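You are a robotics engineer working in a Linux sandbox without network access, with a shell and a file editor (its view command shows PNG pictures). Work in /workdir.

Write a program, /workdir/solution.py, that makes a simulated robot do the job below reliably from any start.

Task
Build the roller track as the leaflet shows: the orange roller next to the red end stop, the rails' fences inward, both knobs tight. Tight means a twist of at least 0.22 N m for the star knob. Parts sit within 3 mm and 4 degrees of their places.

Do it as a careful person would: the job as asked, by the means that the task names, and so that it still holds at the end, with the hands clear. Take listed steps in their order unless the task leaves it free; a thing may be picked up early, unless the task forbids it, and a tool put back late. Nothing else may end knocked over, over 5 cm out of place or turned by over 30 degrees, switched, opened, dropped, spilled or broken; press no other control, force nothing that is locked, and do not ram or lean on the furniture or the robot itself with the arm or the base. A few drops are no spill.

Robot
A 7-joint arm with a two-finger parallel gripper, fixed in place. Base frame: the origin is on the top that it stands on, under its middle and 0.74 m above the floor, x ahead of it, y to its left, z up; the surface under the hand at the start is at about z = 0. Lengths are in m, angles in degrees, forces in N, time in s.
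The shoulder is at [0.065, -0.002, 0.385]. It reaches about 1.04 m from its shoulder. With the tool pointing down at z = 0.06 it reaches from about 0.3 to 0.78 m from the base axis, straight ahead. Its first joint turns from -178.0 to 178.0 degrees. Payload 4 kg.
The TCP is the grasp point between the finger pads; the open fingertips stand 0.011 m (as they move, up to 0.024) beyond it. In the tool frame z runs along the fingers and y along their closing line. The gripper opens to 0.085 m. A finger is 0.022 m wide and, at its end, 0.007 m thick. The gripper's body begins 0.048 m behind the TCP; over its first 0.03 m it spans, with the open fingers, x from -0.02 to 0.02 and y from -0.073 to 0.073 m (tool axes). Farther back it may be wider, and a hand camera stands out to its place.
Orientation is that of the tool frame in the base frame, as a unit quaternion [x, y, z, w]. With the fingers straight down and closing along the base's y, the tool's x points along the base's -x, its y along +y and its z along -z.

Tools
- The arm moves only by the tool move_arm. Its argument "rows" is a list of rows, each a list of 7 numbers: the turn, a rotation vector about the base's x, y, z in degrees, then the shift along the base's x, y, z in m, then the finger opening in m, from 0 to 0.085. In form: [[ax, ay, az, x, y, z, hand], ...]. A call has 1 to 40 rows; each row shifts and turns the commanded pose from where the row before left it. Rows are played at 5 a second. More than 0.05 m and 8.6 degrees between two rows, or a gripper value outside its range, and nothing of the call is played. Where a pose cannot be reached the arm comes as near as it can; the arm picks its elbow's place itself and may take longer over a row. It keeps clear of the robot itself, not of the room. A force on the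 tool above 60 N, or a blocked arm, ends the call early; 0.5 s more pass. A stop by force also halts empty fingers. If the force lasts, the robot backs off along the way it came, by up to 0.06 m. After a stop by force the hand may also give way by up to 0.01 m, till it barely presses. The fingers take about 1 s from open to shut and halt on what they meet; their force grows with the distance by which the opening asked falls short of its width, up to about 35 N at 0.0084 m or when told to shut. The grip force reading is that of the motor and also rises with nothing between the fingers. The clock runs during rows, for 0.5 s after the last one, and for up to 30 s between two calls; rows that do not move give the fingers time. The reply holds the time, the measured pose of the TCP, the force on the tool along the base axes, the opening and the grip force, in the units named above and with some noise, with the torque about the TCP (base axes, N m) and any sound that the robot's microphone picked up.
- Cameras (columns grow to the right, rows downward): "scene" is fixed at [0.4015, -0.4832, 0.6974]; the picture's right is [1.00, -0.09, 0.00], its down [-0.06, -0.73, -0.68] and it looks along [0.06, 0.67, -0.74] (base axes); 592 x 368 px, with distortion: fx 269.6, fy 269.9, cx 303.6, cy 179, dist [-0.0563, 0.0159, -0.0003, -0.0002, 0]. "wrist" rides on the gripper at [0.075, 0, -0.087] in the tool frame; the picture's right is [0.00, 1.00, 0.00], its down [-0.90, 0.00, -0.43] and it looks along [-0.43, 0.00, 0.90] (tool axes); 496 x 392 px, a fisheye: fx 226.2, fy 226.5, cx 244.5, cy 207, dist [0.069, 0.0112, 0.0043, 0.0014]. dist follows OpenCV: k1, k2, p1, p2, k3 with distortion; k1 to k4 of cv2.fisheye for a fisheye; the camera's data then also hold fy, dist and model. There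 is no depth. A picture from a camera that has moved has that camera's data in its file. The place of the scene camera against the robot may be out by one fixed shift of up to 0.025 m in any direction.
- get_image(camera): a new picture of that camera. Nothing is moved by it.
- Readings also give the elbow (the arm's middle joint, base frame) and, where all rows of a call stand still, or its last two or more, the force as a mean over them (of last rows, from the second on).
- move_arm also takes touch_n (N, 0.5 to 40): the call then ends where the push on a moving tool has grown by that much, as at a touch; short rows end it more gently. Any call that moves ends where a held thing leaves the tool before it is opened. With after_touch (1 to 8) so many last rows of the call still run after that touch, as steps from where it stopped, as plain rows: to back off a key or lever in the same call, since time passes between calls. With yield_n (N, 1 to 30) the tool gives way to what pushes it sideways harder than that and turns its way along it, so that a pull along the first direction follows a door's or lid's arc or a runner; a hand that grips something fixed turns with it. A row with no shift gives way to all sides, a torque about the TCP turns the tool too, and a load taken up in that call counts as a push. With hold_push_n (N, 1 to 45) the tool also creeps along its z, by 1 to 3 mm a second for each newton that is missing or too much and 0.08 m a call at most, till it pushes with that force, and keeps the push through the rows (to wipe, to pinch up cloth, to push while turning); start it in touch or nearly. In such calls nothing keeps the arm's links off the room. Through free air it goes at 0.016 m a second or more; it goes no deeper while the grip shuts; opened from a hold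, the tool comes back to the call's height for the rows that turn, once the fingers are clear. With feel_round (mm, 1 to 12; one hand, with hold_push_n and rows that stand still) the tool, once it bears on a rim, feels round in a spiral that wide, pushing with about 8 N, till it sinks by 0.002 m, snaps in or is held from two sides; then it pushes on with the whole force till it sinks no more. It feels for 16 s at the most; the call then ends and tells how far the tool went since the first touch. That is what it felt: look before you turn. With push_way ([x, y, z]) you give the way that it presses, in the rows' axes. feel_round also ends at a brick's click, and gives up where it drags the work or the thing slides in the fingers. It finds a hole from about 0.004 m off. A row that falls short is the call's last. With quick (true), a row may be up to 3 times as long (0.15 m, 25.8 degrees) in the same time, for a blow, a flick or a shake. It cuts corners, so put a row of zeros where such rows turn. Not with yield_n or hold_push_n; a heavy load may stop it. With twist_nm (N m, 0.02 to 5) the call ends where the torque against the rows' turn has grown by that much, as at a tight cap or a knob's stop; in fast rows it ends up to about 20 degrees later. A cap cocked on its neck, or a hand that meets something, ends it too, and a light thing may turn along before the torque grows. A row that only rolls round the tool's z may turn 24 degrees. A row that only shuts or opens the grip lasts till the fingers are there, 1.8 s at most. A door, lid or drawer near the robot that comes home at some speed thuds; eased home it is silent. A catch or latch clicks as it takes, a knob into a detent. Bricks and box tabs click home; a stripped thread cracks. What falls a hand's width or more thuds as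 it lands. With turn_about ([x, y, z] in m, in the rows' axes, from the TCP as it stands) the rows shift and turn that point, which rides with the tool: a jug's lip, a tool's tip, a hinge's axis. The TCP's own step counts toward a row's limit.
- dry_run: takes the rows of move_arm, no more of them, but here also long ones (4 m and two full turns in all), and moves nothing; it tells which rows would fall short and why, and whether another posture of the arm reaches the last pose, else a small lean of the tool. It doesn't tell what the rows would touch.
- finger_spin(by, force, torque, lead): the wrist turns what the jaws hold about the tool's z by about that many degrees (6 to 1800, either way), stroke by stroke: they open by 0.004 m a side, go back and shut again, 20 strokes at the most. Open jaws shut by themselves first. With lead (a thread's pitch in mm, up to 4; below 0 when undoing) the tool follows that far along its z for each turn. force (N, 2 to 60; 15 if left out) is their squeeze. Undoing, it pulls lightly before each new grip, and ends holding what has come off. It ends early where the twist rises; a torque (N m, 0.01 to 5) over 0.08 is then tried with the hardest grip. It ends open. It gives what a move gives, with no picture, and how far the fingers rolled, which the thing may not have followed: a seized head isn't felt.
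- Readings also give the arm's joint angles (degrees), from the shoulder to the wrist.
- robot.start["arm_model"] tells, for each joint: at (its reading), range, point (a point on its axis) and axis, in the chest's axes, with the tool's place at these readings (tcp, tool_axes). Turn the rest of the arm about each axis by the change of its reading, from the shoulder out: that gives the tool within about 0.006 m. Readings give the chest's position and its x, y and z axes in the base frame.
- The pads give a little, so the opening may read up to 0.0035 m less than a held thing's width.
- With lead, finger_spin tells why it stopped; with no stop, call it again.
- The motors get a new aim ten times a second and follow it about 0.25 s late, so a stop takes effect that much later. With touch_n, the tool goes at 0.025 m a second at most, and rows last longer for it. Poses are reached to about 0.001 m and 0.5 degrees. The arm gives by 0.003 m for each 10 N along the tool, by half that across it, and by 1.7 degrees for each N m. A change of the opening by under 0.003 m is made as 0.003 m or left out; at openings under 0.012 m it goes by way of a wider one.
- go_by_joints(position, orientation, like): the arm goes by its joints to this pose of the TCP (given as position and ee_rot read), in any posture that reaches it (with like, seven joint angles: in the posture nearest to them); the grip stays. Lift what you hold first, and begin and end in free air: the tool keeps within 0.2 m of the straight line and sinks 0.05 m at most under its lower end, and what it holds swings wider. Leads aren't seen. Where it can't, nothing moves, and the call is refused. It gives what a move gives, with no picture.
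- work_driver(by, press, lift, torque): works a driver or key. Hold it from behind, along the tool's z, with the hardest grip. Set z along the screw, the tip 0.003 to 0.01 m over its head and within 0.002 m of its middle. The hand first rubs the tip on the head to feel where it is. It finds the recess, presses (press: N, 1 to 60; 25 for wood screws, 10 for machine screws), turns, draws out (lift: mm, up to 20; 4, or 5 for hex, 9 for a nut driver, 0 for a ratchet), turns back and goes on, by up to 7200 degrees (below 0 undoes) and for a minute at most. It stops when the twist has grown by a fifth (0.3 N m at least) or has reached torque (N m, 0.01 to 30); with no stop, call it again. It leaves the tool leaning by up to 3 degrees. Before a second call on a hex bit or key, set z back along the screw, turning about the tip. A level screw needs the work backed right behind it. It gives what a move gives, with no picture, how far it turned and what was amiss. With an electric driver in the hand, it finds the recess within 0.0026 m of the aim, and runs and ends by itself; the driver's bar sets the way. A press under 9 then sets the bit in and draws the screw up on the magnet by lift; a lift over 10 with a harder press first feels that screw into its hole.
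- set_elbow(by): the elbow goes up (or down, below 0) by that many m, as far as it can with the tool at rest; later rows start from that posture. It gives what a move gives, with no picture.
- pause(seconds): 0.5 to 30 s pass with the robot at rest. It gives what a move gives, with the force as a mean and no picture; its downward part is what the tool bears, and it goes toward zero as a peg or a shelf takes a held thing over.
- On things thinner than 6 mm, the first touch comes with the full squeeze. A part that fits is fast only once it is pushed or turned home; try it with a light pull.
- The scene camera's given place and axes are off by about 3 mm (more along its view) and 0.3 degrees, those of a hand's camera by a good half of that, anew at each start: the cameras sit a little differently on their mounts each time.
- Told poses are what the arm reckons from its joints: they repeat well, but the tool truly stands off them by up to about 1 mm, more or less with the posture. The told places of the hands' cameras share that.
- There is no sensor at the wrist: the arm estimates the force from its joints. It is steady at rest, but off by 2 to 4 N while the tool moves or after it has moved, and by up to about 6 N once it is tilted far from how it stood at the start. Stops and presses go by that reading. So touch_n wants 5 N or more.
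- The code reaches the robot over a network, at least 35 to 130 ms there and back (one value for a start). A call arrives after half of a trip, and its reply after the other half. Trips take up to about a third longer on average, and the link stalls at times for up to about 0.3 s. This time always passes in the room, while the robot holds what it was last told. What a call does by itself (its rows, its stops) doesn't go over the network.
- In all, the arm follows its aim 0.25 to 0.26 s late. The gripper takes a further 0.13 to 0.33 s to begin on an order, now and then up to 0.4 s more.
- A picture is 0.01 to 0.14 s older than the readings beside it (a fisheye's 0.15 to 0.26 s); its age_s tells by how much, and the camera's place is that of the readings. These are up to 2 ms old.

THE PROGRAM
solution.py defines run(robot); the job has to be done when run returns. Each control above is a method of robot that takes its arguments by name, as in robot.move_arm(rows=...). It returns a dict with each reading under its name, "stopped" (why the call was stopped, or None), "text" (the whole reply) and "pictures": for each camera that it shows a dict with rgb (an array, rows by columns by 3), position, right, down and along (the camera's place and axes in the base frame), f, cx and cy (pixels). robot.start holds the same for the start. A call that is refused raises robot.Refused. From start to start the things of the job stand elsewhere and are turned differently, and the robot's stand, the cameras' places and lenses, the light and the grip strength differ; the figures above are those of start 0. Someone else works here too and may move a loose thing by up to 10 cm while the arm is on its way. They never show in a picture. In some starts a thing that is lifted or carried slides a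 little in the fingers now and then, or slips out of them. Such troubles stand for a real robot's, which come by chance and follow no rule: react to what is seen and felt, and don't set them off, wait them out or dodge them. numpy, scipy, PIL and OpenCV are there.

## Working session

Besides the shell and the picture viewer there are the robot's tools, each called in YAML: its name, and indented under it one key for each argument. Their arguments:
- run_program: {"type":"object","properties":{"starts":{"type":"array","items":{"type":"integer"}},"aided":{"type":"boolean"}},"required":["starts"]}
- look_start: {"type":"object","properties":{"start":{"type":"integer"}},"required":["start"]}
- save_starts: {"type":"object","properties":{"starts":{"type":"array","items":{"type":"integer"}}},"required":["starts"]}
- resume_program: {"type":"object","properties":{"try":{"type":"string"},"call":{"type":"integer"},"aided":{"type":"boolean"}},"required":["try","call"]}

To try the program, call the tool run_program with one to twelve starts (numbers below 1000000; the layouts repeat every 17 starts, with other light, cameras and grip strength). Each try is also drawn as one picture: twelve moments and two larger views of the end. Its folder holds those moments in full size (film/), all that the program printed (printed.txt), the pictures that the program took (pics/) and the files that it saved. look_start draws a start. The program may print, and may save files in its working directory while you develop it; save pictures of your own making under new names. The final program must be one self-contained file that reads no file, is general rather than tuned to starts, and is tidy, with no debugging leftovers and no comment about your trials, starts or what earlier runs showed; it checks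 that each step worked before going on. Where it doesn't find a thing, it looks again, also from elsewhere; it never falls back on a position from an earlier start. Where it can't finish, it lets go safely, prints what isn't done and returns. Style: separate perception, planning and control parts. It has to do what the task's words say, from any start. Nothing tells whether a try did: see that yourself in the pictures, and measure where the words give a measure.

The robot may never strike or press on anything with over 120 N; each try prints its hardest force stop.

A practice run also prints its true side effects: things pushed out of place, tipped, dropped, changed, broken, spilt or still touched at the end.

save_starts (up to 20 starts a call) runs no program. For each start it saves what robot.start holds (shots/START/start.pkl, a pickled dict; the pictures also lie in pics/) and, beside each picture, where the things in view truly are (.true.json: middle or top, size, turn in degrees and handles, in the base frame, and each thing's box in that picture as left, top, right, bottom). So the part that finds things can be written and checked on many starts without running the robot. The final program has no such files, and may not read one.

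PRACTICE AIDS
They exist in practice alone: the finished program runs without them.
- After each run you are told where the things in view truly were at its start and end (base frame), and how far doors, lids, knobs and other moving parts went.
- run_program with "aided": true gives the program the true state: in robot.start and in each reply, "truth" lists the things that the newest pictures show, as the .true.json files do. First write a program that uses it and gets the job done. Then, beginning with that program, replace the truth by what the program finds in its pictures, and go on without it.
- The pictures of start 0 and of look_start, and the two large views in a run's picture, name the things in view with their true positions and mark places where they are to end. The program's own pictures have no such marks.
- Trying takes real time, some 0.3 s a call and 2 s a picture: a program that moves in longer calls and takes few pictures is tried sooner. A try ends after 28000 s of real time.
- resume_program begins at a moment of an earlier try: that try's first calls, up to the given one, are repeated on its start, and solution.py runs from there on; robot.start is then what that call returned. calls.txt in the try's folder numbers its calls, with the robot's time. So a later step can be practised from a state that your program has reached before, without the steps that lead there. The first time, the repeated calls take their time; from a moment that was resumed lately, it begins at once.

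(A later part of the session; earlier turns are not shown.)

```bash
cd /workdir; cat src/1_models.py
```

```text
"""Builds the roller track: rollers into the frame, rails onto their pins, knobs screwed tight.

Parts of this file: models, perception, planning, control, and the job that ties them together.
Lengths are in m and angles in degrees; a pose is a 4 x 4 matrix.
"""
import copy
import itertools
from collections import Counter, namedtuple
from contextlib import suppress
from functools import lru_cache

import cv2
import numpy as np
from scipy import ndimage
from scipy.spatial.transform import Rotation

# ======================================================================================
# Models: poses, solids, and the shapes of the parts and of the hand
# ======================================================================================

UP = np.array([0.0, 0.0, 1.0])


def pose(x=0.0, y=0.0, z=0.0, yaw=0.0, pitch=0.0, roll=0.0):
    """A pose that is turned by yaw about z, then by roll about its x, then by pitch about its y."""
    result = np.eye(4)
    result[:3, :3] = Rotation.from_euler("ZXY", [yaw, roll, pitch], degrees=True).as_matrix()
    result[:3, 3] = x, y, z
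    return result


def inverse(place):
    result = np.eye(4)
    result[:3, :3] = place[:3, :3].T
    result[:3, 3] = -place[:3, :3].T @ place[:3, 3]
    return result


def transform(place, points):
    return np.asarray(points) @ place[:3, :3].T + place[:3, 3]


def shifted(place, shift):
    result = place.copy()
    result[:3, 3] += shift
    return result


def turned(place, centre, angle, axis=UP):
    """The pose after a turn about the axis through centre."""
    return nudged(np.eye(4), np.r_[centre, angle * axis]) @ shifted(place, -centre)


def nudged(place, step):
    """The pose after a shift and a turn (a rotation vector), both in its own axes."""
    change = np.eye(4)
    change[:3, :3] = Rotation.from_rotvec(step[3:], degrees=True).as_matrix()
    change[:3, 3] = step[:3]
    return place @ change


def offset(start, end):
    """The step for which nudged(start, step) is end."""
    change = inverse(start) @ end
    return np.r_[change[:3, 3], Rotation.from_matrix(change[:3, :3]).as_rotvec(degrees=True)]


def heading(place):
    return np.degrees(np.arctan2(place[1, 0], place[0, 0]))


def tilt(place):
    return np.degrees(np.arccos(np.clip(place[2, 2], -1, 1)))


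def levelled(place):
    return pose(*place[:3, 3], heading(place))


def wrap(angle, period=360.0):
    return (angle + period / 2) % period - period / 2


def unit(vectors):
    return vectors / (np.linalg.norm(vectors, axis=-1, keepdims=True) + 1e-12)


def spread(half, spacing):
    """The middles of the even steps, none longer than spacing, from -half to half."""
    count = max(1, int(np.ceil(2 * half / spacing - 0.05)))
    return (2 * np.arange(count) + 1 - count) * half / count


def beyond(excesses):
    """The distance from a solid (below 0: inside), given how far points are past its faces in each direction."""
    return np.sqrt(sum(np.maximum(excess, 0) ** 2 for excess in excesses)) + np.minimum(np.max(excesses, axis=0), 0)


class Box:
    """A block. traced tells which of its edges perception follows: "all", "top" or None."""

    def __init__(self, x, y, z, material, side=None, traced=None, place=None):
        low, high = np.sort([x, y, z], axis=1).T
        self.half = (high - low) / 2
        self.place = (np.eye(4) if place is None else place) @ pose(*(low + high) / 2)
        self.material, self.side, self.traced = material, side or material, traced

    def hit(self, eye, rays):
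        """How far each ray goes till it enters (inf: it misses), and whether it enters by the top."""
        rays = np.where(np.abs(rays) < 1e-9, 1e-9, rays)
        near = (-np.sign(rays) * self.half - eye) / rays
        far = (np.sign(rays) * self.half - eye) / rays
        enter = near.max(axis=1)
        depth = np.where((enter <= far.min(axis=1)) & (enter > 0), enter, np.inf)
        return depth, (near[:, 2] == enter) & (rays[:, 2] < 0)

    def distance(self, points):
        return beyond([np.abs(points[:, axis]) - self.half[axis] for axis in range(3)])

    def edges(self, eye, spacing):
        """Points on the traced edges, and the edges' directions there."""
        points, directions = [], []
        for axis, first, second in itertools.product(range(3), (-1, 1), (-1, 1)):
            corner = np.insert([first, second], axis, 0) * self.half
            if self.traced == "all" or corner[2] > 0:
                direction = np.eye(3)[axis]
                points.append(corner + np.outer(spread(self.half[axis], spacing), direction))
                directions.append(np.tile(direction, (len(points[-1]), 1)))
        return np.vstack(points), np.vstack(directions)

    def shell(self, spacing):
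        """Points all over the surface."""
        grid = np.meshgrid(*[np.linspace(-h, h, int(np.ceil(2 * h / spacing)) + 1) for h in self.half])
        points = np.stack(grid, axis=-1).reshape(-1, 3)
        return points[(np.abs(points) > self.half - 1e-9).any(axis=1)]


class Rod:
    """A cylinder along the z of its place."""

    def __init__(self, radius, z, material, traced=None, place=None):
        self.radius, self.half = radius, abs(z[1] - z[0]) / 2
        self.place = (np.eye(4) if place is None else place) @ pose(z=(z[0] + z[1]) / 2)
        self.material, self.side, self.traced = material, material, traced

    def rim(self, angles):
        return self.radius * np.stack([np.cos(angles), np.sin(angles), 0 * angles], axis=-1)

    def crossing(self, eye, rays):
        """Where each ray enters and leaves the cylinder, and whether it enters by an end."""
        along = np.where(np.abs(rays[:, 2]) < 1e-9, 1e-9, rays[:, 2])
        near, far = (-np.sign(along) * self.half - eye[2]) / along, (np.sign(along) * self.half - eye[2]) / along
        square = (rays[:, :2] ** 2).sum(axis=1) + 1e-12
        middle = -(rays[:, :2] @ eye[:2]) / square
        chord = middle ** 2 - (eye[:2] @ eye[:2] - self.radius ** 2) / square
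        root = np.sqrt(np.maximum(chord, 0))
        enter, leave = np.maximum(near, middle - root), np.minimum(far, middle + root)
        return np.where((chord > 0) & (enter <= leave) & (enter > 0), enter, np.inf), leave, near == enter

    def hit(self, eye, rays):
        enter, _, by_end = self.crossing(eye, rays)
        return enter, by_end

    def distance(self, points):
        return beyond([np.hypot(points[:, 0], points[:, 1]) - self.radius, np.abs(points[:, 2]) - self.half])

    def grazed(self, eye):
        """The angles round the rim at which sight lines graze the mantle."""
        away = np.hypot(eye[0], eye[1])
        if away <= self.radius:
            return np.zeros(0)
        return np.arctan2(eye[1], eye[0]) + np.array([-1, 1]) * np.arccos(self.radius / away)

    def edges(self, eye, spacing):
        count = max(12, int(4 * np.pi * self.radius / spacing))
        angles = np.linspace(0, 2 * np.pi, count, endpoint=False)
        rim, tangent = self.rim(angles), unit(self.rim(angles + 1e-3) - self.rim(angles - 1e-3))
        points, directions = [rim + self.half * UP], [tangent]
        if self.traced == "all":
            lines = (self.rim(self.grazed(eye))[:, None] + np.outer(spread(self.half, spacing), UP)).reshape(-1, 3)
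            points += [rim - self.half * UP, lines]
            directions += [tangent, np.tile(UP, (len(lines), 1))]
        return np.vstack(points), np.vstack(directions)

    def shell(self, spacing):
        angles = np.linspace(0, 2 * np.pi, max(12, int(2 * np.pi * self.radius / spacing)), endpoint=False)
        levels = np.linspace(-self.half, self.half, int(np.ceil(2 * self.half / spacing)) + 1)
        return (self.rim(angles)[:, None] + np.outer(levels, UP)).reshape(-1, 3)


class Hole(Rod):
    """A hole through a plate: it shows where a sight line passes both of its ends."""

    def hit(self, eye, rays):
        enter, leave, by_end = self.crossing(eye, rays)
        return np.where(by_end & (np.abs(eye[2] + leave * rays[:, 2]) > self.half - 1e-6), enter, np.inf), by_end

    def edges(self, eye, spacing):
        points, directions = super().edges(eye, spacing)
        to_near_end = (np.sign(eye[2]) * self.half - points[:, 2]) / (eye[2] - points[:, 2])
        return points + (eye - points) * to_near_end[:, None], directions


class Star(Rod):
    """The knob's head: a prism with six lobes, one of them along x."""

    def reach(self, angles):
        return self.radius - KNOB_NOTCH * (0.5 - 0.5 * np.cos(6 * angles)) ** 0.75

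    def rim(self, angles):
        return self.reach(angles)[..., None] * np.stack([np.cos(angles), np.sin(angles), 0 * angles], axis=-1)

    def hit(self, eye, rays):
        enter, leave, by_end = self.crossing(eye, rays)
        near = np.isfinite(enter)
        depths = enter[near, None] + (leave - enter)[near, None] * np.linspace(0, 1, 16)
        x, y = (eye[i] + depths * rays[near, i, None] for i in (0, 1))
        enter[near] = np.where(np.hypot(x, y) <= self.reach(np.arctan2(y, x)), depths, np.inf).min(axis=1)
        return enter, by_end

    def grazed(self, eye):
        angles = np.radians(np.arange(360.0))
        rim = self.rim(angles)
        facing = np.cross(self.rim(angles + 1e-3) - rim, eye - rim)[:, 2] > 0
        return angles[facing != np.roll(facing, 1)]


class Body:
    """A rigid thing: its kind, its solids and its pose in the base frame."""

    def __init__(self, kind, solids, spacing=0.004):
        self.kind, self.solids, self.spacing, self.pose = kind, solids, spacing, np.eye(4)
        points = self.shell(0.1)
        self.bounds = Box(*zip(points.min(axis=0) - 0.002, points.max(axis=0) + 0.002), None)

    def at(self, place):
        moved = copy.copy(self)
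        moved.pose = place
        return moved

    @property
    def position(self):
        return self.pose[:3, 3]

    @property
    def middle(self):
        return transform(self.pose, self.bounds.place[:3, 3])

    def distance(self, points):
        """How far each point is from the body (below 0: inside); farther points get a lower bound."""
        local = transform(inverse(self.pose), points)
        result = self.bounds.distance(local - self.bounds.place[:3, 3])
        near = result < 0.035
        if near.any():
            local = local[near]
            result[near] = np.min([solid.distance(transform(inverse(solid.place), local)) for solid in self.solids], axis=0)
        return result

    def edges(self, eye):
        """Points on the traced edges as seen from eye, and the edges' directions, in the body's frame."""
        points, directions = [], []
        for solid in self.solids:
            if solid.traced:
                on_edge, along = solid.edges(transform(inverse(self.pose @ solid.place), eye), self.spacing)
                points.append(transform(solid.place, on_edge))
                directions.append(along @ solid.place[:3, :3].T)
        return np.vstack(points), np.vstack(directions)

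    def shell(self, spacing):
        """Points all over the surface, in the body's frame."""
        return np.vstack([transform(solid.place, solid.shell(spacing)) for solid in self.solids])


# The frame's origin is on the bench under its middle; its x points to the red end stop.
BEAM_TOP = 0.046
SLOTS = (-0.120, -0.064, -0.008, 0.048, 0.104)
AXLE_HEIGHT = 0.038
STUD_LINE = 0.102
STUD_TOP = 0.0625
PIN_SPAN = 0.110

# A roller's origin is its middle, and its x is its axis.
ROLLER_RADIUS = 0.015
RACK_TOP = 0.004

# A rail's origin is on its underside at the middle hole; its x runs along it, and its fence is on the -y side.
RAIL_PLATE = 0.003
FENCE_LINE = -0.021
FENCE_TOP = 0.025

# A knob's origin is in the middle of its underside.
KNOB_TOP = 0.038
KNOB_NOTCH = 0.004
WASHER_RADIUS = 0.012
KNOB_WIDTH, KNOB_SPAN = 0.0325, 0.0374  # across its flats, and across its lobes
THREAD_PITCH = 0.00125
THREAD_LENGTH = 0.0075


def make_frame():
    solids = [Box((0.147, 0.150), (-0.0787, 0.0787), (0.016, 0.0782), "red", traced="all"),
              Box((0.137, 0.150), (-0.079, 0.079), (0.016, 0.020), "red"),
              Box((0.110, 0.140), (-0.094, 0.094), (0, 0.016), "bright", "wood", "top"),
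              Box((-0.140, -0.110), (-0.094, 0.094), (0, 0.016), "bright", "wood")]
    borders = [-0.1485] + [slot + sign * 0.0064 for slot in SLOTS for sign in (-1, 1)] + [0.1485]
    for sign in (-1, 1):
        strip = (sign * 0.080, sign * 0.094)
        solids += [Box((-0.150, 0.150), (sign * 0.094, sign * 0.1178), (0, BEAM_TOP), "bright", "wood", "top"),
                   Box((borders[0], borders[-1]), strip, (0.018, 0.034), "black"),
                   Rod(0.004, (BEAM_TOP, STUD_TOP), "steel", place=pose(y=sign * STUD_LINE))]
        solids += [Box(borders[i:i + 2], strip, (0.034, BEAM_TOP), "dark", "black", "top") for i in range(0, 12, 2)]
        solids += [Rod(0.0025, (BEAM_TOP, 0.053), "steel", place=pose(x, sign * STUD_LINE)) for x in (-PIN_SPAN, PIN_SPAN)]
    return Body("frame", solids, 0.005)


def make_track(parts):
    """The frame with parts that are posed in its axes.

    A rail hides a beam and its slots, so its own edges and those of the stud, the pins and the rollers are followed instead.
    """
    covered = [np.sign(part.position[1]) for part in parts if part.kind == "rail"]
    solids = []
    for body in [FRAME] + parts:
        for solid in map(copy.copy, body.solids):
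            solid.place = body.pose @ solid.place
            if body is FRAME and np.sign(solid.place[1, 3]) in covered:
                solid.traced = "all" if solid.material == "steel" else None
            elif body is not FRAME and (not covered or body.kind == "knob" or solid.material == "steel"):
                solid.traced = None
            solids.append(solid)
    return Body("frame", solids, FRAME.spacing)


def make_roller(material):
    along = pose(pitch=90)
    solids = [Rod(ROLLER_RADIUS, (-0.075, 0.075), material, "all", along)]
    for sign in (-1, 1):
        solids += [Rod(0.0146, (sign * 0.075, sign * 0.0779), "dark", "all", along),
                   Rod(0.004, (sign * 0.0779, sign * 0.091), "steel", "all", along)]
    return Body(material + " roller", solids)


def make_rack():
    """The piece of the dark rack under and beside one roller, with its chocks, in that roller's frame."""
    solids = [Box((-0.057, 0.057), (-0.07, 0.07), (-ROLLER_RADIUS - RACK_TOP, -ROLLER_RADIUS), "unknown")]
    solids += [Box((x * 0.044, x * 0.057), (y * 0.012, y * 0.02), (-ROLLER_RADIUS, -0.006), "unknown") for x in (-1, 1) for y in (-1, 1)]
    return Body("rack", solids)


def make_rail():
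    solids = [Box((-0.14, 0.14), (-0.0225, 0.015), (0, RAIL_PLATE), "yellow", traced="all"),
              Box((-0.14, 0.14), (-0.0225, -0.0196), (0, FENCE_TOP), "yellow", traced="all")]
    solids += [Hole(radius, (-1e-5, RAIL_PLATE + 1e-5), "hole", "all", pose(x))
               for x, radius in ((-PIN_SPAN, 0.003), (0, 0.0045), (PIN_SPAN, 0.003))]
    return Body("rail", solids)


def make_knob():
    return Body("knob", [Star(KNOB_SPAN / 2, (0.0258, KNOB_TOP), "dark", "all"),
                         Rod(0.0088, (0.002, 0.0258), "dark", "all"),
                         Rod(WASHER_RADIUS, (0, 0.002), "steel"),
                         Rod(0.004, (-1e-5, 0), "black", "all")], 0.003)


def make_leaflet():
    """Its origin is under the middle of the board's lower edge, and the board leans back toward x."""
    board = Box((0, 0.004), (-0.21, 0.21), (0, 0.297), "bright", traced="all", place=pose(z=0.007, pitch=30))
    return Body("leaflet", [board, Box((0.02, 0.19), (-0.2, 0.2), (0, 0.005), "wood")], 0.01)


def make_stand():
    """The robot's own stand and lowest links."""
    return Body("stand", [Box((-0.09, 0.12), (-0.13, 0.215), (0.067, 0.1), "dark"),
                          Rod(0.1, (0, 0.067), "dark"),
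                          Rod(0.05, (0.1, 0.44), "bright", place=pose(0.06)),
                          Rod(0.03, (0.1, 1.0), "dark", place=pose(-0.06, 0.17))])


WIDE_OPEN = 0.085


def fingertip(opening):
    """How far the fingertips stand beyond the TCP; they swing on links 0.0575 long."""
    return np.sqrt(0.0575 ** 2 - (opening / 2 - 0.0057) ** 2) - 0.033


def link(start, end, half_width, half_thickness):
    """A bar of the hand between two points given as (y, z) in the tool frame."""
    dy, dz = np.subtract(end, start)
    return Box((-half_width, half_width), (-half_thickness, half_thickness),
               (-0.7 * half_thickness, np.hypot(dy, dz) + 0.7 * half_thickness), "unknown",
               place=pose(0, *start, roll=np.degrees(np.arctan2(-dy, dz))))


@lru_cache(maxsize=64)
def make_hand(opening):
    """The gripper with its cameras and the wrist, in the tool frame."""
    pad, tip = opening / 2, fingertip(opening)
    solids = [Box((-0.02, 0.02), (-0.038, 0.038), (-0.078, -0.052), "unknown"),
              Rod(0.038, (-0.15, -0.075), "unknown"),
              Rod(0.045, (-0.33, -0.15), "unknown"),
              Box((-0.015, 0.015), (-0.015, 0.015), (-0.032, -0.001), "unknown", place=pose(0.075, 0, -0.087, pitch=-25.5)),
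              Box((0.03, 0.085), (-0.047, 0.047), (-0.19, -0.13), "unknown"),
              Box((-0.058, -0.035), (-0.022, 0.022), (-0.135, -0.085), "unknown")]
    for sign in (-1, 1):
        knuckle, elbow = (sign * (pad + 0.0075), tip - 0.0445), (sign * (pad + 0.0255), tip - 0.051)
        solids += [Box((-0.011, 0.011), (sign * pad, sign * (pad + 0.007)), (tip - 0.0375, tip), "unknown"),
                   link((sign * (pad + 0.007), tip - 0.019), (sign * (pad + 0.013), tip - 0.044), 0.008, 0.005),
                   link(knuckle, elbow, 0.008, 0.0065),
                   link(knuckle, (sign * 0.0132, -0.0775), 0.0195, 0.006),
                   link(elbow, (sign * (0.055 + 0.17 * pad), -0.065 - 0.5 * pad), 0.0135, 0.006)]
    return Body("hand", solids)


class Pad(Box):
    """A finger's pad. Only its edges at the tip and its inner rear edge stand out against the bench."""

    def edges(self, eye, spacing):
        points, directions = super().edges(eye, spacing)
        inner = points[:, 1] * self.place[1, 3] < 0
        rear = inner & (points[:, 0] < 0) & (directions[:, 2] > 0)
        square = (np.abs(points[:, 0]) < self.half[0] - 0.003) | (points[:, 2] < self.half[2] - 0.003) | (directions[:, 1] > 0)
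        keep = ((points[:, 2] == self.half[2]) | rear) & square
        return points[keep], directions[keep]


def make_fingers(opening):
    """The two finger pads alone, for finding where the hand camera truly sits."""
    pad, tip = opening / 2, fingertip(opening) - 0.0007
    return Body("fingers", [Pad((-0.0101, 0.0093), (sign * pad, sign * (pad + 0.007)), (tip - 0.0375, tip), "dark", traced="all")
                            for sign in (-1, 1)], 0.001)


FRAME, RAIL, KNOB, LEAFLET, STAND = make_frame(), make_rail(), make_knob(), make_leaflet(), make_stand()
STEEL_ROLLER, ORANGE_ROLLER, RACK = make_roller("steel"), make_roller("orange"), make_rack()
```

```bash
cd /workdir; cat src/2_perception.py
```

```text
# ======================================================================================
# Perception: pictures, fitting a model's edges to them, and searching the bench
# ======================================================================================

WOOD = np.array([0.86, 0.78, 0.66])

# Three cues, each a mix of red, green and blue: lightness, warmth and redness. Bare wood has neither of the last two.
LIGHT, WARM, RED = range(3)
CUE_MIX = np.array([[0.3, 0.5, 0.2], [0.5, 0.5, -1.24], [1.0, -1.1, 0.0]])

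# The materials by rank, each with its rough colour and the cue that tells it from those further down.
MATERIALS = {
    "unknown": ((0.15, 0.15, 0.15), LIGHT),
    "yellow": ((0.85, 0.72, 0.24), WARM),
    "red": ((0.62, 0.17, 0.15), RED),
    "orange": ((0.88, 0.52, 0.22), WARM),
    "black": ((0.17, 0.17, 0.17), LIGHT),
    "dark": ((0.32, 0.32, 0.32), LIGHT),
    "steel": ((0.58, 0.57, 0.56), LIGHT),
    "hole": ((0.45, 0.40, 0.34), LIGHT),
    "bright": ((0.85, 0.85, 0.85), WARM),
    "wood": (WOOD, LIGHT),
}
RANK = {name: rank for rank, name in enumerate(MATERIALS)}
MATERIAL_CUE = np.array([cue for _, cue in MATERIALS.values()])
MATERIAL_LEVELS = np.array([colour for colour, _ in MATERIALS.values()]) @ CUE_MIX.T

Fit = namedtuple("Fit", "body support seen")
Mount = namedtuple("Mount", "told error")  # the camera's told pose in the tool frame, and how far off that it truly is


def cast(bodies, eye, rays):
    """The depth and the material that each ray meets first; wood where it meets no body."""
    depth, material = np.full(len(rays), np.inf), np.full(len(rays), RANK["wood"])
    for body in bodies:
        to_middle = body.middle - eye
        near = np.flatnonzero(to_middle @ to_middle - (rays @ to_middle) ** 2 < body.bounds.half @ body.bounds.half)
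        for solid in body.solids if len(near) else ():
            place = body.pose @ solid.place
            enter, by_top = solid.hit(transform(inverse(place), eye), rays[near] @ place[:3, :3])
            nearer = enter < depth[near]
            depth[near[nearer]] = enter[nearer]
            material[near[nearer]] = np.where(by_top[nearer], RANK[solid.material], RANK[solid.side])
    return depth, material


def camera_pose(picture):
    """The camera's pose as it is told: x to the picture's right, y down it, z along the view."""
    result = pose(*picture["position"])
    result[:3, :3] = Rotation.from_matrix([picture["right"], picture["down"], picture["along"]]).as_matrix().T
    return result


class View:
    """A picture of the hand's fisheye camera, with its colours balanced on the bench's wood."""

    FIELD = 1.12  # radians from the axis, up to which the picture is used

    def __init__(self, picture, opening, mount):
        told = camera_pose(picture)
        self.tool, self.opening = told @ inverse(mount.told), opening
        self.eye, self.axes = told[:3, 3] + self.tool[:3, :3] @ mount.error, told[:3, :3].T
        self.focal = np.array([picture["f"], picture.get("fy", picture["f"])])
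        self.centre = np.array([picture["cx"], picture["cy"]])
        self.lens = np.r_[np.asarray(picture["dist"])[3::-1], 1.0]
        self.size = np.array(picture["rgb"].shape[1::-1])
        self.hand = make_hand(round(opening, 3)).at(self.tool)
        self.colours = self.balance(picture["rgb"].astype(float)).astype(np.float32)
        self.cues = (self.colours @ CUE_MIX.T).astype(np.float32)

    @staticmethod
    def balance(rgb):
        pixels = rgb[::3, ::3].reshape(-1, 3)
        saturation = 1 - pixels[:, 2] / (pixels[:, 0] + 1)
        woody = pixels[(saturation > 0.1) & (saturation < 0.42) & (pixels[:, 1] > 90) & (pixels[:, 0] >= pixels[:, 1])]
        return rgb * (WOOD / np.median(woody, axis=0) if len(woody) > 200 else 1 / 255)

    def project(self, points):
        """The pixels of points in the base frame, and whether each is inside the picture."""
        local = (points - self.eye) @ self.axes.T
        angle = np.arctan2(np.hypot(local[..., 0], local[..., 1]), local[..., 2])
        pixels = self.centre + self.focal * unit(local[..., :2]) * (angle * np.polyval(self.lens, angle ** 2))[..., None]
        return pixels, (angle < self.FIELD) & ((pixels > 3) & (pixels < self.size - 4)).all(axis=-1)

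    def rays(self, pixels):
        flat = (pixels - self.centre) / self.focal
        angle = bent = np.linalg.norm(flat, axis=-1, keepdims=True)
        for _ in range(12):
            angle = bent / np.polyval(self.lens, angle ** 2)
        return np.concatenate([unit(flat) * np.sin(angle), np.cos(angle)], axis=-1) @ self.axes

    def sample(self, image, pixels):
        x, y = pixels[..., 0].astype(np.float32), pixels[..., 1].astype(np.float32)
        return cv2.remap(image, x, y, cv2.INTER_LINEAR, borderMode=cv2.BORDER_REPLICATE)


class Probes:
    """Short lines across a body's visible edges in one view, and how much the picture steps along each."""

    STEP = 0.5

    def __init__(self, view, body, others, reach):
        local, directions = body.edges(view.eye)
        points, directions = transform(body.pose, local), directions @ body.pose[:3, :3].T
        pixels, inside = view.project(points)
        along = view.project(points + 1e-4 * directions)[0] - pixels
        across = unit(along[:, ::-1] * [1, -1])
        distance = np.linalg.norm(points - view.eye, axis=1)
        inside &= np.linalg.norm(along, axis=1) > 0.25e-4 * view.focal[0] / distance

        bodies = [body] + list(others) + ([] if body.kind == "fingers" else [view.hand])
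        flanks = [pixels + side * across for side in (0.9, -0.9, 3.5, -3.5)]
        depth, material = (found.reshape(4, -1) for found in cast(bodies, view.eye, view.rays(np.vstack(flanks))))
        cue = MATERIAL_CUE[material[:2].min(axis=0)]
        contrast = MATERIAL_LEVELS[material[0], cue] - MATERIAL_LEVELS[material[1], cue]
        exposed = cast(bodies, view.eye, unit(points - view.eye))[0] > distance - 0.0006
        keep = inside & exposed & (np.abs(contrast) > 0.1) & (material != RANK["unknown"]).all(axis=0)

        self.index, self.local, self.pixels, self.across = np.flatnonzero(keep), local[keep], pixels[keep], across[keep]
        self.shifts = np.arange(-reach, reach + 0.1, self.STEP)
        self.steps = self.read(view, cue[keep], contrast[keep])
        self.levers = np.stack([((view.project(transform(nudged(body.pose, step), self.local))[0] - self.pixels)
                                 * self.across).sum(axis=1) / step.sum()
                                for step in np.diag([1e-5] * 3 + [1e-3] * 3)], axis=1)

    def read(self, view, cue, contrast):
        """The step in each probe's cue over two pixels, as a share of the contrast that is expected there."""
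        if not len(cue):
            return np.zeros((0, len(self.shifts)))
        shifts = np.arange(self.shifts[0] - 1, self.shifts[-1] + 1.1, self.STEP)
        line = self.pixels[:, None] + shifts[:, None] * self.across[:, None]
        beside = 0.8 * self.across[:, None, ::-1] * [1, -1]
        levels = sum(view.sample(view.cues, line + side * beside) for side in (-1, 0, 1))[np.arange(len(cue)), :, cue] / 3
        return (levels[:, 4:] - levels[:, :-4]) / contrast[:, None]

    def peaks(self):
        """How far along each probe its edge lies, and whether there is one."""
        steps = self.steps
        crest = (steps[:, 1:-1] >= steps[:, :-2]) & (steps[:, 1:-1] > steps[:, 2:])
        merit = crest * steps[:, 1:-1] * (1 - 0.6 * (self.shifts[1:-1] / self.shifts[-1]) ** 2)
        best, rows = merit.argmax(axis=1) + 1, np.arange(len(steps))
        before, top, after = (steps[rows, best + i] for i in (-1, 0, 1))
        between = 0.5 * (before - after) / np.minimum(before - 2 * top + after, -1e-6)
        return self.shifts[best] + self.STEP * np.clip(between, -0.5, 0.5), crest[rows, best - 1] & (top > 0.18)


def coarse_step(probes, slack):
    """Tries steps on a grid over the three freest ways to move, and returns the one that lays most edges right."""
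    levers, steps = np.vstack([p.levers for p in probes]), np.vstack([p.steps for p in probes])
    some = slice(None, None, 1 + len(levers) // 300)
    levers, steps = levers[some], np.pad(np.clip(steps[some], 0, 0.5), ((0, 0), (1, 1)))
    steps = ndimage.maximum_filter1d(steps, 3, axis=1)
    reach = probes[0].shifts[-1]
    pixels_per_unit = np.percentile(np.abs(levers), 90, axis=0) + 1e-9
    spans = np.minimum(2.5 * slack * pixels_per_unit, reach)
    free = np.argsort(-spans)[:3]
    ranges = [np.linspace(-span, span, 2 * int(span / 1.2) + 1) / scale if way in free and span > 1.2 else [0.0]
              for way, (span, scale) in enumerate(zip(spans, pixels_per_unit))]
    trials = np.stack(np.meshgrid(*ranges), axis=-1).reshape(-1, 6)
    columns = np.clip(np.rint((trials @ levers.T + reach) / Probes.STEP) + 1, 0, steps.shape[1] - 1).astype(int)
    merit = steps[np.arange(len(levers)), columns].mean(axis=1) - 0.002 * ((trials / slack) ** 2).sum(axis=1)
    return trials[merit.argmax()]


def fit(body, views, others, slack, reach=10):
    """Moves the body, within about slack of its pose, till its edges lie on those in the views.

    slack holds three shifts and three turns in the body's axes; reach is how many pixels off it may be.
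    The result's support is the share of the edges in sight that were found, and seen is their number.
    """
    slack, guess = np.asarray(slack, float), body.pose
    support, seen = 0.0, 0
    for stage, stage_reach in enumerate((reach, 3.0, 2.0, 2.0)):
        probes = [Probes(view, body, others, stage_reach) for view in views]
        levers = np.vstack([p.levers for p in probes])
        seen = len(levers)
        if seen < 12:
            return Fit(body, 0.0, seen)
        if stage == 0:
            body = body.at(nudged(body.pose, coarse_step(probes, slack)))
            continue
        misses, found = (np.concatenate(column) for column in zip(*[p.peaks() for p in probes]))
        step, drift = np.zeros(6), offset(guess, body.pose)
        for _ in range(6):
            weights = found / (1 + ((misses - levers @ step) / (0.25 * stage_reach)) ** 2)
            normal = (levers.T * weights) @ levers + np.diag(slack ** -2.0)
            step = np.linalg.solve(normal, (levers.T * weights) @ misses - drift / slack ** 2)
        body = body.at(nudged(body.pose, step))
        support = np.mean(found & (np.abs(misses - levers @ step) < 0.8))
    return Fit(body, support, seen)


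def best_of(fits):
    return max(fits, key=lambda result: result.support)


def calibrate(shots):
    """Finds the hand camera's mount from (picture, told tool pose) pairs that show the open fingers."""
    mounts = [inverse(tool) @ camera_pose(picture) for picture, tool in shots]
    told = nudged(mounts[0], np.mean([offset(mounts[0], mount) for mount in mounts], axis=0))
    errors = []
    for picture, _ in shots:
        view = View(picture, WIDE_OPEN, Mount(told, np.zeros(3)))
        found = fit(make_fingers(WIDE_OPEN).at(view.tool), [view], [], [0.002] * 3 + [0.01] * 3, reach=12)
        if found.support > 0.75:
            errors.append(offset(found.body.pose, view.tool)[:3])
    return Mount(told, np.median(errors, axis=0) if errors else np.zeros(3))


def ramp(values, start, end):
    return np.clip((values - start) / (end - start), 0, 1)


def tones(view):
    """For each pixel, how well (0 to 255) it passes for each of the tones that the patterns are made of."""
    red, green, blue = np.moveaxis(cv2.GaussianBlur(view.colours, (0, 0), 0.6) + 0.02, -1, 0)
    light = view.cues[..., LIGHT]
    grey, greyish = ramp(red / blue, 1.19, 1.10), ramp(red / blue, 1.26, 1.16)
    chroma, hue = 1 - blue / red, (red - green) / np.maximum(red - blue, 0.01)  # a white sheen leaves the hue as it is
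    yellow = ramp(chroma, 0.24, 0.31) * ramp(hue, 0.37, 0.31)
    orange = ramp(chroma, 0.30, 0.38) * ramp(hue, 0.30, 0.37) * ramp(hue, 0.72, 0.64)
    crimson = ramp(chroma, 0.20, 0.30) * ramp(hue, 0.56, 0.66)
    plain = 1 - np.maximum.reduce([yellow, orange, crimson])
    dark = ramp(light, 0.58, 0.45) * plain
    bare, slate = (1 - grey) * plain * (1 - dark), grey * ramp(light, 0.70, 0.58)
    maps = {"dark": dark, "pale": 1 - dark, "metal": grey * ramp(light, 0.35, 0.55), "yellow": yellow, "orange": orange,
            "red": cv2.dilate(crimson, np.ones((3, 3))), "bare": bare, "covered": np.maximum(1 - bare, greyish),
            "dull": plain, "trim": np.maximum(dark, yellow), "slate": slate, "not slate": 1 - slate,
            "grey": grey,
            "paper": greyish * ramp(light, 0.55, 0.7), "ground": np.maximum(bare, ramp(light, 0.62, 0.42))}
    return {tone: np.rint(255 * share).astype(np.uint8) for tone, share in maps.items()}


def spots(xs, ys):
    return np.array(list(itertools.product(xs, ys)))


def ring(radius, count):
    angles = np.linspace(0, 2 * np.pi, count, endpoint=False)
    return radius * np.stack([np.cos(angles), np.sin(angles)], axis=1)


# How each thing looks from above: groups of points, each with its tone and its height. The search starts from every
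# place that has the first group's tone. Then come the turn after which the look repeats, and the least score.
Pattern = namedtuple("Pattern", "groups period least")


def roller_pattern(tone):
    return Pattern([(tone, 0.025, spots([-0.05, 0.0, 0.05], [0.0])),
                    ("bare", 0.02, spots([-0.092, 0.092], [-0.013, 0.013])),
                    (tone, 0.025, spots(spread(0.075, 0.015), [-0.005, 0.005])),
                    ("ground", 0.02, spots(spread(0.075, 0.025), [-0.021, 0.021]))], 180, 0.45)


PATTERNS = {
    "frame": Pattern([("red", 0.05, spots([0.148], spread(0.075, 0.03))),
                      ("trim", BEAM_TOP, spots(spread(0.14, 0.03), [-0.085, 0.085])),
                      ("pale", BEAM_TOP, spots(spread(0.14, 0.03), [-0.102, 0.102])),
                      ("pale", BEAM_TOP, spots([-0.162, 0.162], [-0.087, 0.087]))], 360, 0.25),
    "leaflet": Pattern([("covered", 0.007, spots([0.006], [-0.2, 0.0, 0.2])),
                        ("bare", 0.007, spots([-0.007], [-0.19, -0.1, 0.0, 0.1, 0.19])),
                        ("bare", 0.007, spots([0.002], [-0.226, 0.226])),
                        ("bare", 0.007, spots([0.02, 0.04, 0.06], [-0.25])),
                        ("bare", 0.007, spots([0.02, 0.04, 0.06], [0.25])),
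                        ("covered", 0.007, spots([0.006, 0.02], spread(0.2, 0.04))),
                        ("paper", 0.007, spots([0.01], spread(0.2, 0.04)))], 360, 0.15),
    "steel roller": roller_pattern("metal"),
    "orange roller": roller_pattern("orange"),
    "rail": Pattern([("yellow", 0.008, spots([-0.125, 0.0, 0.125], [0.0])),
                     ("yellow", 0.008, spots(spread(0.135, 0.03), [-0.012, 0.012])),
                     ("dull", 0.008, spots([-0.155, 0.155], [-0.01, 0.01]))], 180, 0.6),
    "knob": Pattern([("slate", KNOB_TOP, ring(0.006, 3)), ("not slate", KNOB_TOP, ring(0.026, 12)),
                     ("slate", KNOB_TOP, ring(0.012, 8)), ("not slate", KNOB_TOP, ring(0.034, 12))], 1, 0.35),
< truncated lines 276-293 >
    def hidden_pixels(view):
        width, height = view.size
        pixels = np.stack(np.meshgrid(np.arange(1.5, width, 4), np.arange(1.5, height, 4)), axis=-1)
        depth = cast([view.hand, STAND], view.eye, view.rays(pixels.reshape(-1, 2)))[0]
        coarse = cv2.dilate(np.isfinite(depth).reshape(pixels.shape[:2]).astype(np.uint8), np.ones((3, 3)))
        return cv2.resize(coarse, (int(width), int(height)), interpolation=cv2.INTER_NEAREST)

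    def level(self, height):
        """For each cell at that height, the view that shows it best (-1: none) and its pixel there."""
        if height not in self.levels:
            source, nearest = np.full(self.shape, -1, np.int8), np.full(self.shape, np.inf)
            pixels = np.zeros((*self.shape, 2), np.float32)
            for index, view in enumerate(self.views):
                low, high = np.clip((view.eye[:2] + [[-1.5], [1.5]] * view.eye[2:] - self.corner) / self.CELL, 0, self.shape).astype(int)
                patch = tuple(map(slice, low, high))
                cells = np.moveaxis(np.mgrid[patch], 0, -1) * self.CELL + self.corner
                points = np.dstack([cells, np.full(high - low, height)])
                found, inside = view.project(points)
                distance = np.linalg.norm(points - view.eye, axis=-1)
                better = inside & (view.sample(self.hidden[index], found) == 0) & (distance < nearest[patch])
                source[patch][better], pixels[patch][better], nearest[patch][better] = index, found[better], distance[better]
            self.levels[height] = source, pixels
        return self.levels[height]

    def layer(self, tone, height):
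        """That tone's map at that height; nan where no view shows the place."""
        source, pixels = self.level(height)
        layer = np.full(self.shape, np.nan, np.float32)
        for index, view in enumerate(self.views):
            layer[source == index] = view.sample(self.tones[index][tone], pixels)[source == index] / 255
        layer[[0, -1]] = layer[:, [0, -1]] = np.nan
        return layer

    def in_the_open(self, cells, height, bodies):
        """Those of the cells that the bodies neither fill nor hide."""
        points = np.c_[cells * self.CELL + self.corner, np.full(len(cells), height)]
        source, free = self.level(height)[0][tuple(cells.T)], np.ones(len(cells), bool)
        for index, view in enumerate(self.views):
            sight = points[source == index] - view.eye
            free[source == index] = cast(bodies, view.eye, unit(sight))[0] > np.linalg.norm(sight, axis=1) + 0.012
        return cells[free]

    def matches(self, pattern, count, others):
        """The poses on the bench at which the pattern fits best, the best first."""
        layers = [self.layer(tone, height) for tone, height, _ in pattern.groups]
        seeds = self.in_the_open(2 * np.argwhere(layers[0][::2, ::2] > 0.5), pattern.groups[0][1], others)
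        anchor = pattern.groups[0][2].mean(axis=0)
        found = []
        for yaw in np.arange(0, pattern.period, 2.0):
            turn = pose(yaw=yaw)[:2, :2]
            cells, score = seeds, np.ones(len(seeds))
            for layer, (_, _, points) in zip(layers, pattern.groups):
                where = np.clip(cells[:, None] + np.rint((points - anchor) @ turn.T / self.CELL).astype(int), 0, self.shape - 1)
                score = score * np.nan_to_num(layer[where[..., 0], where[..., 1]], nan=0.7).mean(axis=1)
                cells, score = cells[score > pattern.least], score[score > pattern.least]
            found.append(np.c_[cells * self.CELL + self.corner - turn @ anchor, np.full(len(cells), yaw), score])
        found, best = np.vstack(found), []
        while len(found) and len(best) < count:
            x, y, yaw, _ = found[found[:, 3].argmax()]
            best.append(pose(x, y, 0, yaw))
            found = found[np.hypot(found[:, 0] - x, found[:, 1] - y) > 0.025]
        return best


MODELS = {body.kind: body for body in (FRAME, LEAFLET, ORANGE_ROLLER, RAIL, KNOB, STEEL_ROLLER)}

# For each kind: the ways in which it may lie on a pose that its pattern gave; how unsure a rough pose of it is, how far
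# it may have slid in the fingers, and how far it may have settled when let go; the least support that counts as seen
# in a search, and where the thing is known to be.
Looks = namedtuple("Looks", "lies rough slid settled least least_known")
ROLLER_LOOKS = Looks([pose(z=0.018)], [0.005, 0.005, 0.002, 0.01, 0.3, 3], [0.005, 0.0004, 0.003, 0.01, 3, 0.4],
                     [0.002, 0.002, 0.002, 0.01, 0.7, 1], 0.42, 0.42)
LOOKS = {
    "frame": Looks([pose()], [0.006, 0.006, 0.001, 0.1, 0.1, 2], None, [0.003, 0.003, 0.0007, 0.15, 0.15, 0.6], 0.5, 0.3),
    "leaflet": Looks([pose()], [0.005, 0.008, 0.001, 0.1, 0.1, 1.5], None, None, 0.45, None),
    "steel roller": ROLLER_LOOKS,
    "orange roller": ROLLER_LOOKS,
    "rail": Looks([pose(yaw=yaw) @ pose(y=0.004) for yaw in (0, 180)], [0.006, 0.006, 0.0007, 0.1, 0.1, 2],
                  [0.005, 0.0004, 0.003, 0.5, 3, 0.4], [0.002, 0.002, 0.002, 0.5, 0.7, 1], 0.65, 0.65),
    "knob": Looks([pose(yaw=yaw) for yaw in (0, 20, 40)], [0.004, 0.004, 0.0007, 0.1, 0.1, 8],
                  [0.002, 0.0004, 0.002, 0.5, 2, 1], None, 0.7, 0.5),
}
HELD_SUPPORT = 0.5  # the same for a part in the fingers


def overlap(body, others):
    """Whether the body reaches into one of the others, or shares much of its surface with one of its kind."""
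    points = transform(body.pose, body.shell(0.01))
    return (any(other.distance(points).min() < -0.004 for other in others)
            or any(np.mean(other.distance(points) < 0.002) > 0.3 for other in others if other.kind == body.kind))


def share_in_sight(view, body, others):
    points = transform(body.pose, body.shell(0.04))[::3]
    sight = points - view.eye
    free = cast([view.hand] + list(others), view.eye, unit(sight))[0] > np.linalg.norm(sight, axis=1)
    return np.mean(view.project(points)[1] & free)


def clearest(views, body, others, count=2):
    """Those few of the views that show the body best."""
    return sorted(views, key=lambda view: -share_in_sight(view, body, others) ** 2 / np.linalg.norm(body.position - view.eye))[:count]


def refit(guesses, views, others, reach=10):
    """The best fit of a body that rests on something, from some rough guesses of its pose."""
    def settle(body):
        rack = [RACK.at(body.pose)] if "roller" in body.kind and body.position[2] < 0.025 else []
        return fit(body, views, list(others) + rack, LOOKS[body.kind].rough, reach)

    best = best_of(map(settle, guesses))
    return best_of([best, settle(best.body)]) if 0.25 < best.support < 0.85 else best


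def fit_held(part, view, others):
    """Fits a part in the fingers. It is taken to have slid only where that lays clearly more of its edges right."""
    slack = np.array(LOOKS[part.kind].slid)
    firm = fit(part, [view], others, np.minimum(slack, [0.001, 0.0004, 0.0006, 0.4, 0.3, 0.4]), reach=4)
    slid = fit(part, [view], others, slack, reach=16)
    if max(firm.support, slid.support) < HELD_SUPPORT + 0.15:
        pivoted = [part.at(turned(part.pose, view.tool[:3, 3], angle, view.tool[:3, 1])) for angle in (-14, -7, 7, 14)]
        slid = best_of([slid] + [fit(guess, [view], others, slack, reach=16) for guess in pivoted])
    return slid if slid.support > firm.support + 0.06 else firm


def grounded(body, eye):
    """The body, drawn along the sight line from eye as far as it takes not to be sunk into the bench."""
    sunk = max(0.0, body.bounds.half[2] - 0.002 - body.middle[2])
    sight = eye - body.position
    return body.at(shifted(body.pose, sunk * sight / sight[2]))


def search(mosaic, model, count, others):
    """Up to count things like the model that the mosaic's views show, apart from the other bodies."""
    kind, sure, doubtful = model.kind, [], []
    for place in mosaic.matches(PATTERNS[kind], count + 8, others):
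        known, guesses = list(others) + sure, [model.at(place @ lie) for lie in LOOKS[kind].lies]
        if len(sure) < count and not overlap(guesses[0], known):
            views = clearest(mosaic.views, guesses[0], known)
            best = refit(guesses, views, known)
            best = best._replace(body=grounded(best.body, views[0].eye))
            if best.support > 0.85 and not overlap(best.body, known):
                sure.append(best.body)
            elif best.support > LOOKS[kind].least:
                doubtful.append(best)
    for result in sorted(doubtful, key=lambda result: -result.support):
        if len(sure) < count and not overlap(result.body, list(others) + sure):
            sure.append(result.body)
    return sure


def along(half_length, radius):
    """Points on a tube round the x axis."""
    return np.array([[x, y, z] for x in np.linspace(-half_length, half_length, 15) for y, z in ring(radius, 4)])


# For a part that has fallen and lies anyhow: its tone, and the materials against which that tells nothing; points that
# lie within its outline however it has tumbled about them; those tumbles, how far from one of them it may be, and the
# least support that counts as seen.
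Fallen = namedtuple("Fallen", "tone alike core tumbles slack least")
ROLLER_TUMBLES = [pose(x) for x in (-0.012, 0, 0.012)], [0.005, 0.005, 0.005, 0.01, 2, 2]
FALLEN = {
    "steel roller": Fallen("metal", ("steel", "bright"), along(0.075, 0.012), *ROLLER_TUMBLES, 0.42),
    "orange roller": Fallen("orange", (), along(0.075, 0.012), *ROLLER_TUMBLES, 0.5),
    "rail": Fallen("yellow", ("yellow",), along(0.14, 0.011),
                   [pose(yaw=yaw, roll=roll) @ pose(y=0.007, z=-0.008) for yaw in (0, 180) for roll in range(0, 360, 30)],
                   [0.005, 0.005, 0.005, 6, 1, 1], 0.68),
    "knob": Fallen("grey", ("dark", "black", "unknown"), Rotation.random(40, random_state=0).apply(0.015 * UP),
                   [pose(yaw=yaw, pitch=pitch) @ pose(z=-0.024, yaw=spin) for spin in (0, 30)
                    for pitch, step in ((0, 360), (45, 60), (88, 30), (135, 60), (180, 360)) for yaw in range(0, 360, step)],
                   [0.005, 0.005, 0.005, 6, 6, 6], 0.55),
}


class Evidence:
    """Where some views agree that there is something with a part's tone which the known bodies do not explain."""

    CELL = 0.005

    def __init__(self, views, kind, bodies):
        self.views, self.fallen = views, FALLEN[kind]
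        self.maps = [self.weigh(view, bodies) for view in views]

    def weigh(self, view, bodies):
        """For each pixel: how much it speaks for the part, how much against it, and how far it sees."""
        pixels = np.stack(np.meshgrid(*[np.arange(0.5, size, 2) for size in view.size]), axis=-1)
        rays, printed = view.rays(pixels.reshape(-1, 2)), [body for body in bodies if body.kind == "leaflet"]
        depth, material = cast(bodies + [view.hand], view.eye, rays)
        blind = np.isin(material, [RANK[name] for name in self.fallen.alike]) | np.isfinite(cast(printed, view.eye, rays)[0])
        pale = np.isin(material, [RANK["bright"], RANK["steel"]])
        blind, pale, nearness = (np.kron(ndimage.maximum_filter(each.reshape(pixels.shape[:2]), 3), np.ones((2, 2)))
                                 for each in (blind, pale, 1 / depth))
        shares = tones(view)
        shown = shares[self.fallen.tone] / 255 * np.where(pale * (self.fallen.tone == "grey"), shares["dark"] / 255, 1)
        return np.dstack([shown * (1 - blind), 1 - shown, 1 / np.maximum(nearness, 1 / 0.7)]).astype(np.float32)

    def votes(self, points):
        tally = np.zeros(points.shape[:-1] + (2,))
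        for view, weights in zip(self.views, self.maps):
            pixels, inside = view.project(points)
            found = view.sample(weights, pixels)
            tally += found[..., :2] * (inside & (np.linalg.norm(points - view.eye, axis=-1) < found[..., 2] + 0.01))[..., None]
        return tally[..., 0] / (tally[..., 0] + 2 * tally[..., 1] + 0.5)

    def home_in(self, point):
        """The pose about the point at which the part's core gets the most votes."""
        core, random = self.fallen.core, np.random.default_rng(0)
        trials = np.r_[point, 0, 0] + random.normal(size=(3000, 5)) * [core.max() / 2, core.max() / 2, 0.012, 180, 8]
        for scatter in np.geomspace(1, 0.15, 10):
            turns = Rotation.from_euler("ZY", trials[:, 3:], degrees=True).as_matrix()
            points = core @ turns.transpose(0, 2, 1) + trials[:, None, :3]
            best = trials[np.argsort(-(self.votes(points) * (points[..., 2] > -0.003)).mean(axis=1))[:20]]
            trials = np.vstack([best, np.repeat(best, 25, axis=0) + random.normal(size=(500, 5)) * scatter * [0.01, 0.01, 0.008, 4, 4]])
        return pose(*best[0])

    def suspects(self, count, hub, cleared):
        """Points about which the part may lie, the likeliest first. It is likelier near the hub, and not at cleared points."""
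        cells = np.moveaxis(np.mgrid[-0.15:0.68:self.CELL, -0.75:0.75:self.CELL], 0, -1)
        heights = np.arange(0.008, 0.1, 0.008)
        votes = np.array([self.votes(np.dstack([cells, np.full(cells.shape[:2], height)])) for height in heights])
        middle, inner, outer = (ndimage.uniform_filter(votes, (2, width, width)) for width in (5, 9, 15))
        merit = middle - (outer * 15 ** 2 - inner * 9 ** 2) / (15 ** 2 - 9 ** 2)
        merit *= np.maximum(1 - np.linalg.norm(cells - hub[:2], axis=-1), 0) * (np.linalg.norm(cells, axis=-1) < 0.8)
        merit *= STAND.distance(np.insert(cells, 2, 0.08, axis=-1).reshape(-1, 3)).reshape(merit.shape[1:]) > 0.02
        for _ in range(count):
            for point in cleared:
                merit[:, np.linalg.norm(cells - point[:2], axis=-1) < 0.03] = 0
            if merit.max() > 0.14:
                level, *cell = np.unravel_index(merit.argmax(), merit.shape)
                peak = np.r_[cells[tuple(cell)], heights[level]]
                place = self.home_in(peak)
                yield place[:3, 3]
                cleared = [peak, *transform(place, self.fallen.core)]


def identify(model, point, views, others):
    """The part that views from all round show about that point, however it lies; None if they show none."""
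    fallen, place = FALLEN[model.kind], Evidence(views, model.kind, others).home_in(point)
    guesses = [model.at((levelled(place) if model is KNOB else place) @ tumble) for tumble in fallen.tumbles]
    for kept, reach in ((10, 8), (4, 6), (1, 4)):
        fits = sorted((fit(guess, views, others, fallen.slack, reach) for guess in guesses), key=lambda result: -result.support)
        guesses = [result.body for result in fits[:kept]]
    part = guesses[0]
    if fits[0].support < fallen.least or overlap(part, others):
        return None
    return part.at(levelled(part.pose)) if tilt(part.pose) < 8 and part.position[2] < 0.003 else part
```

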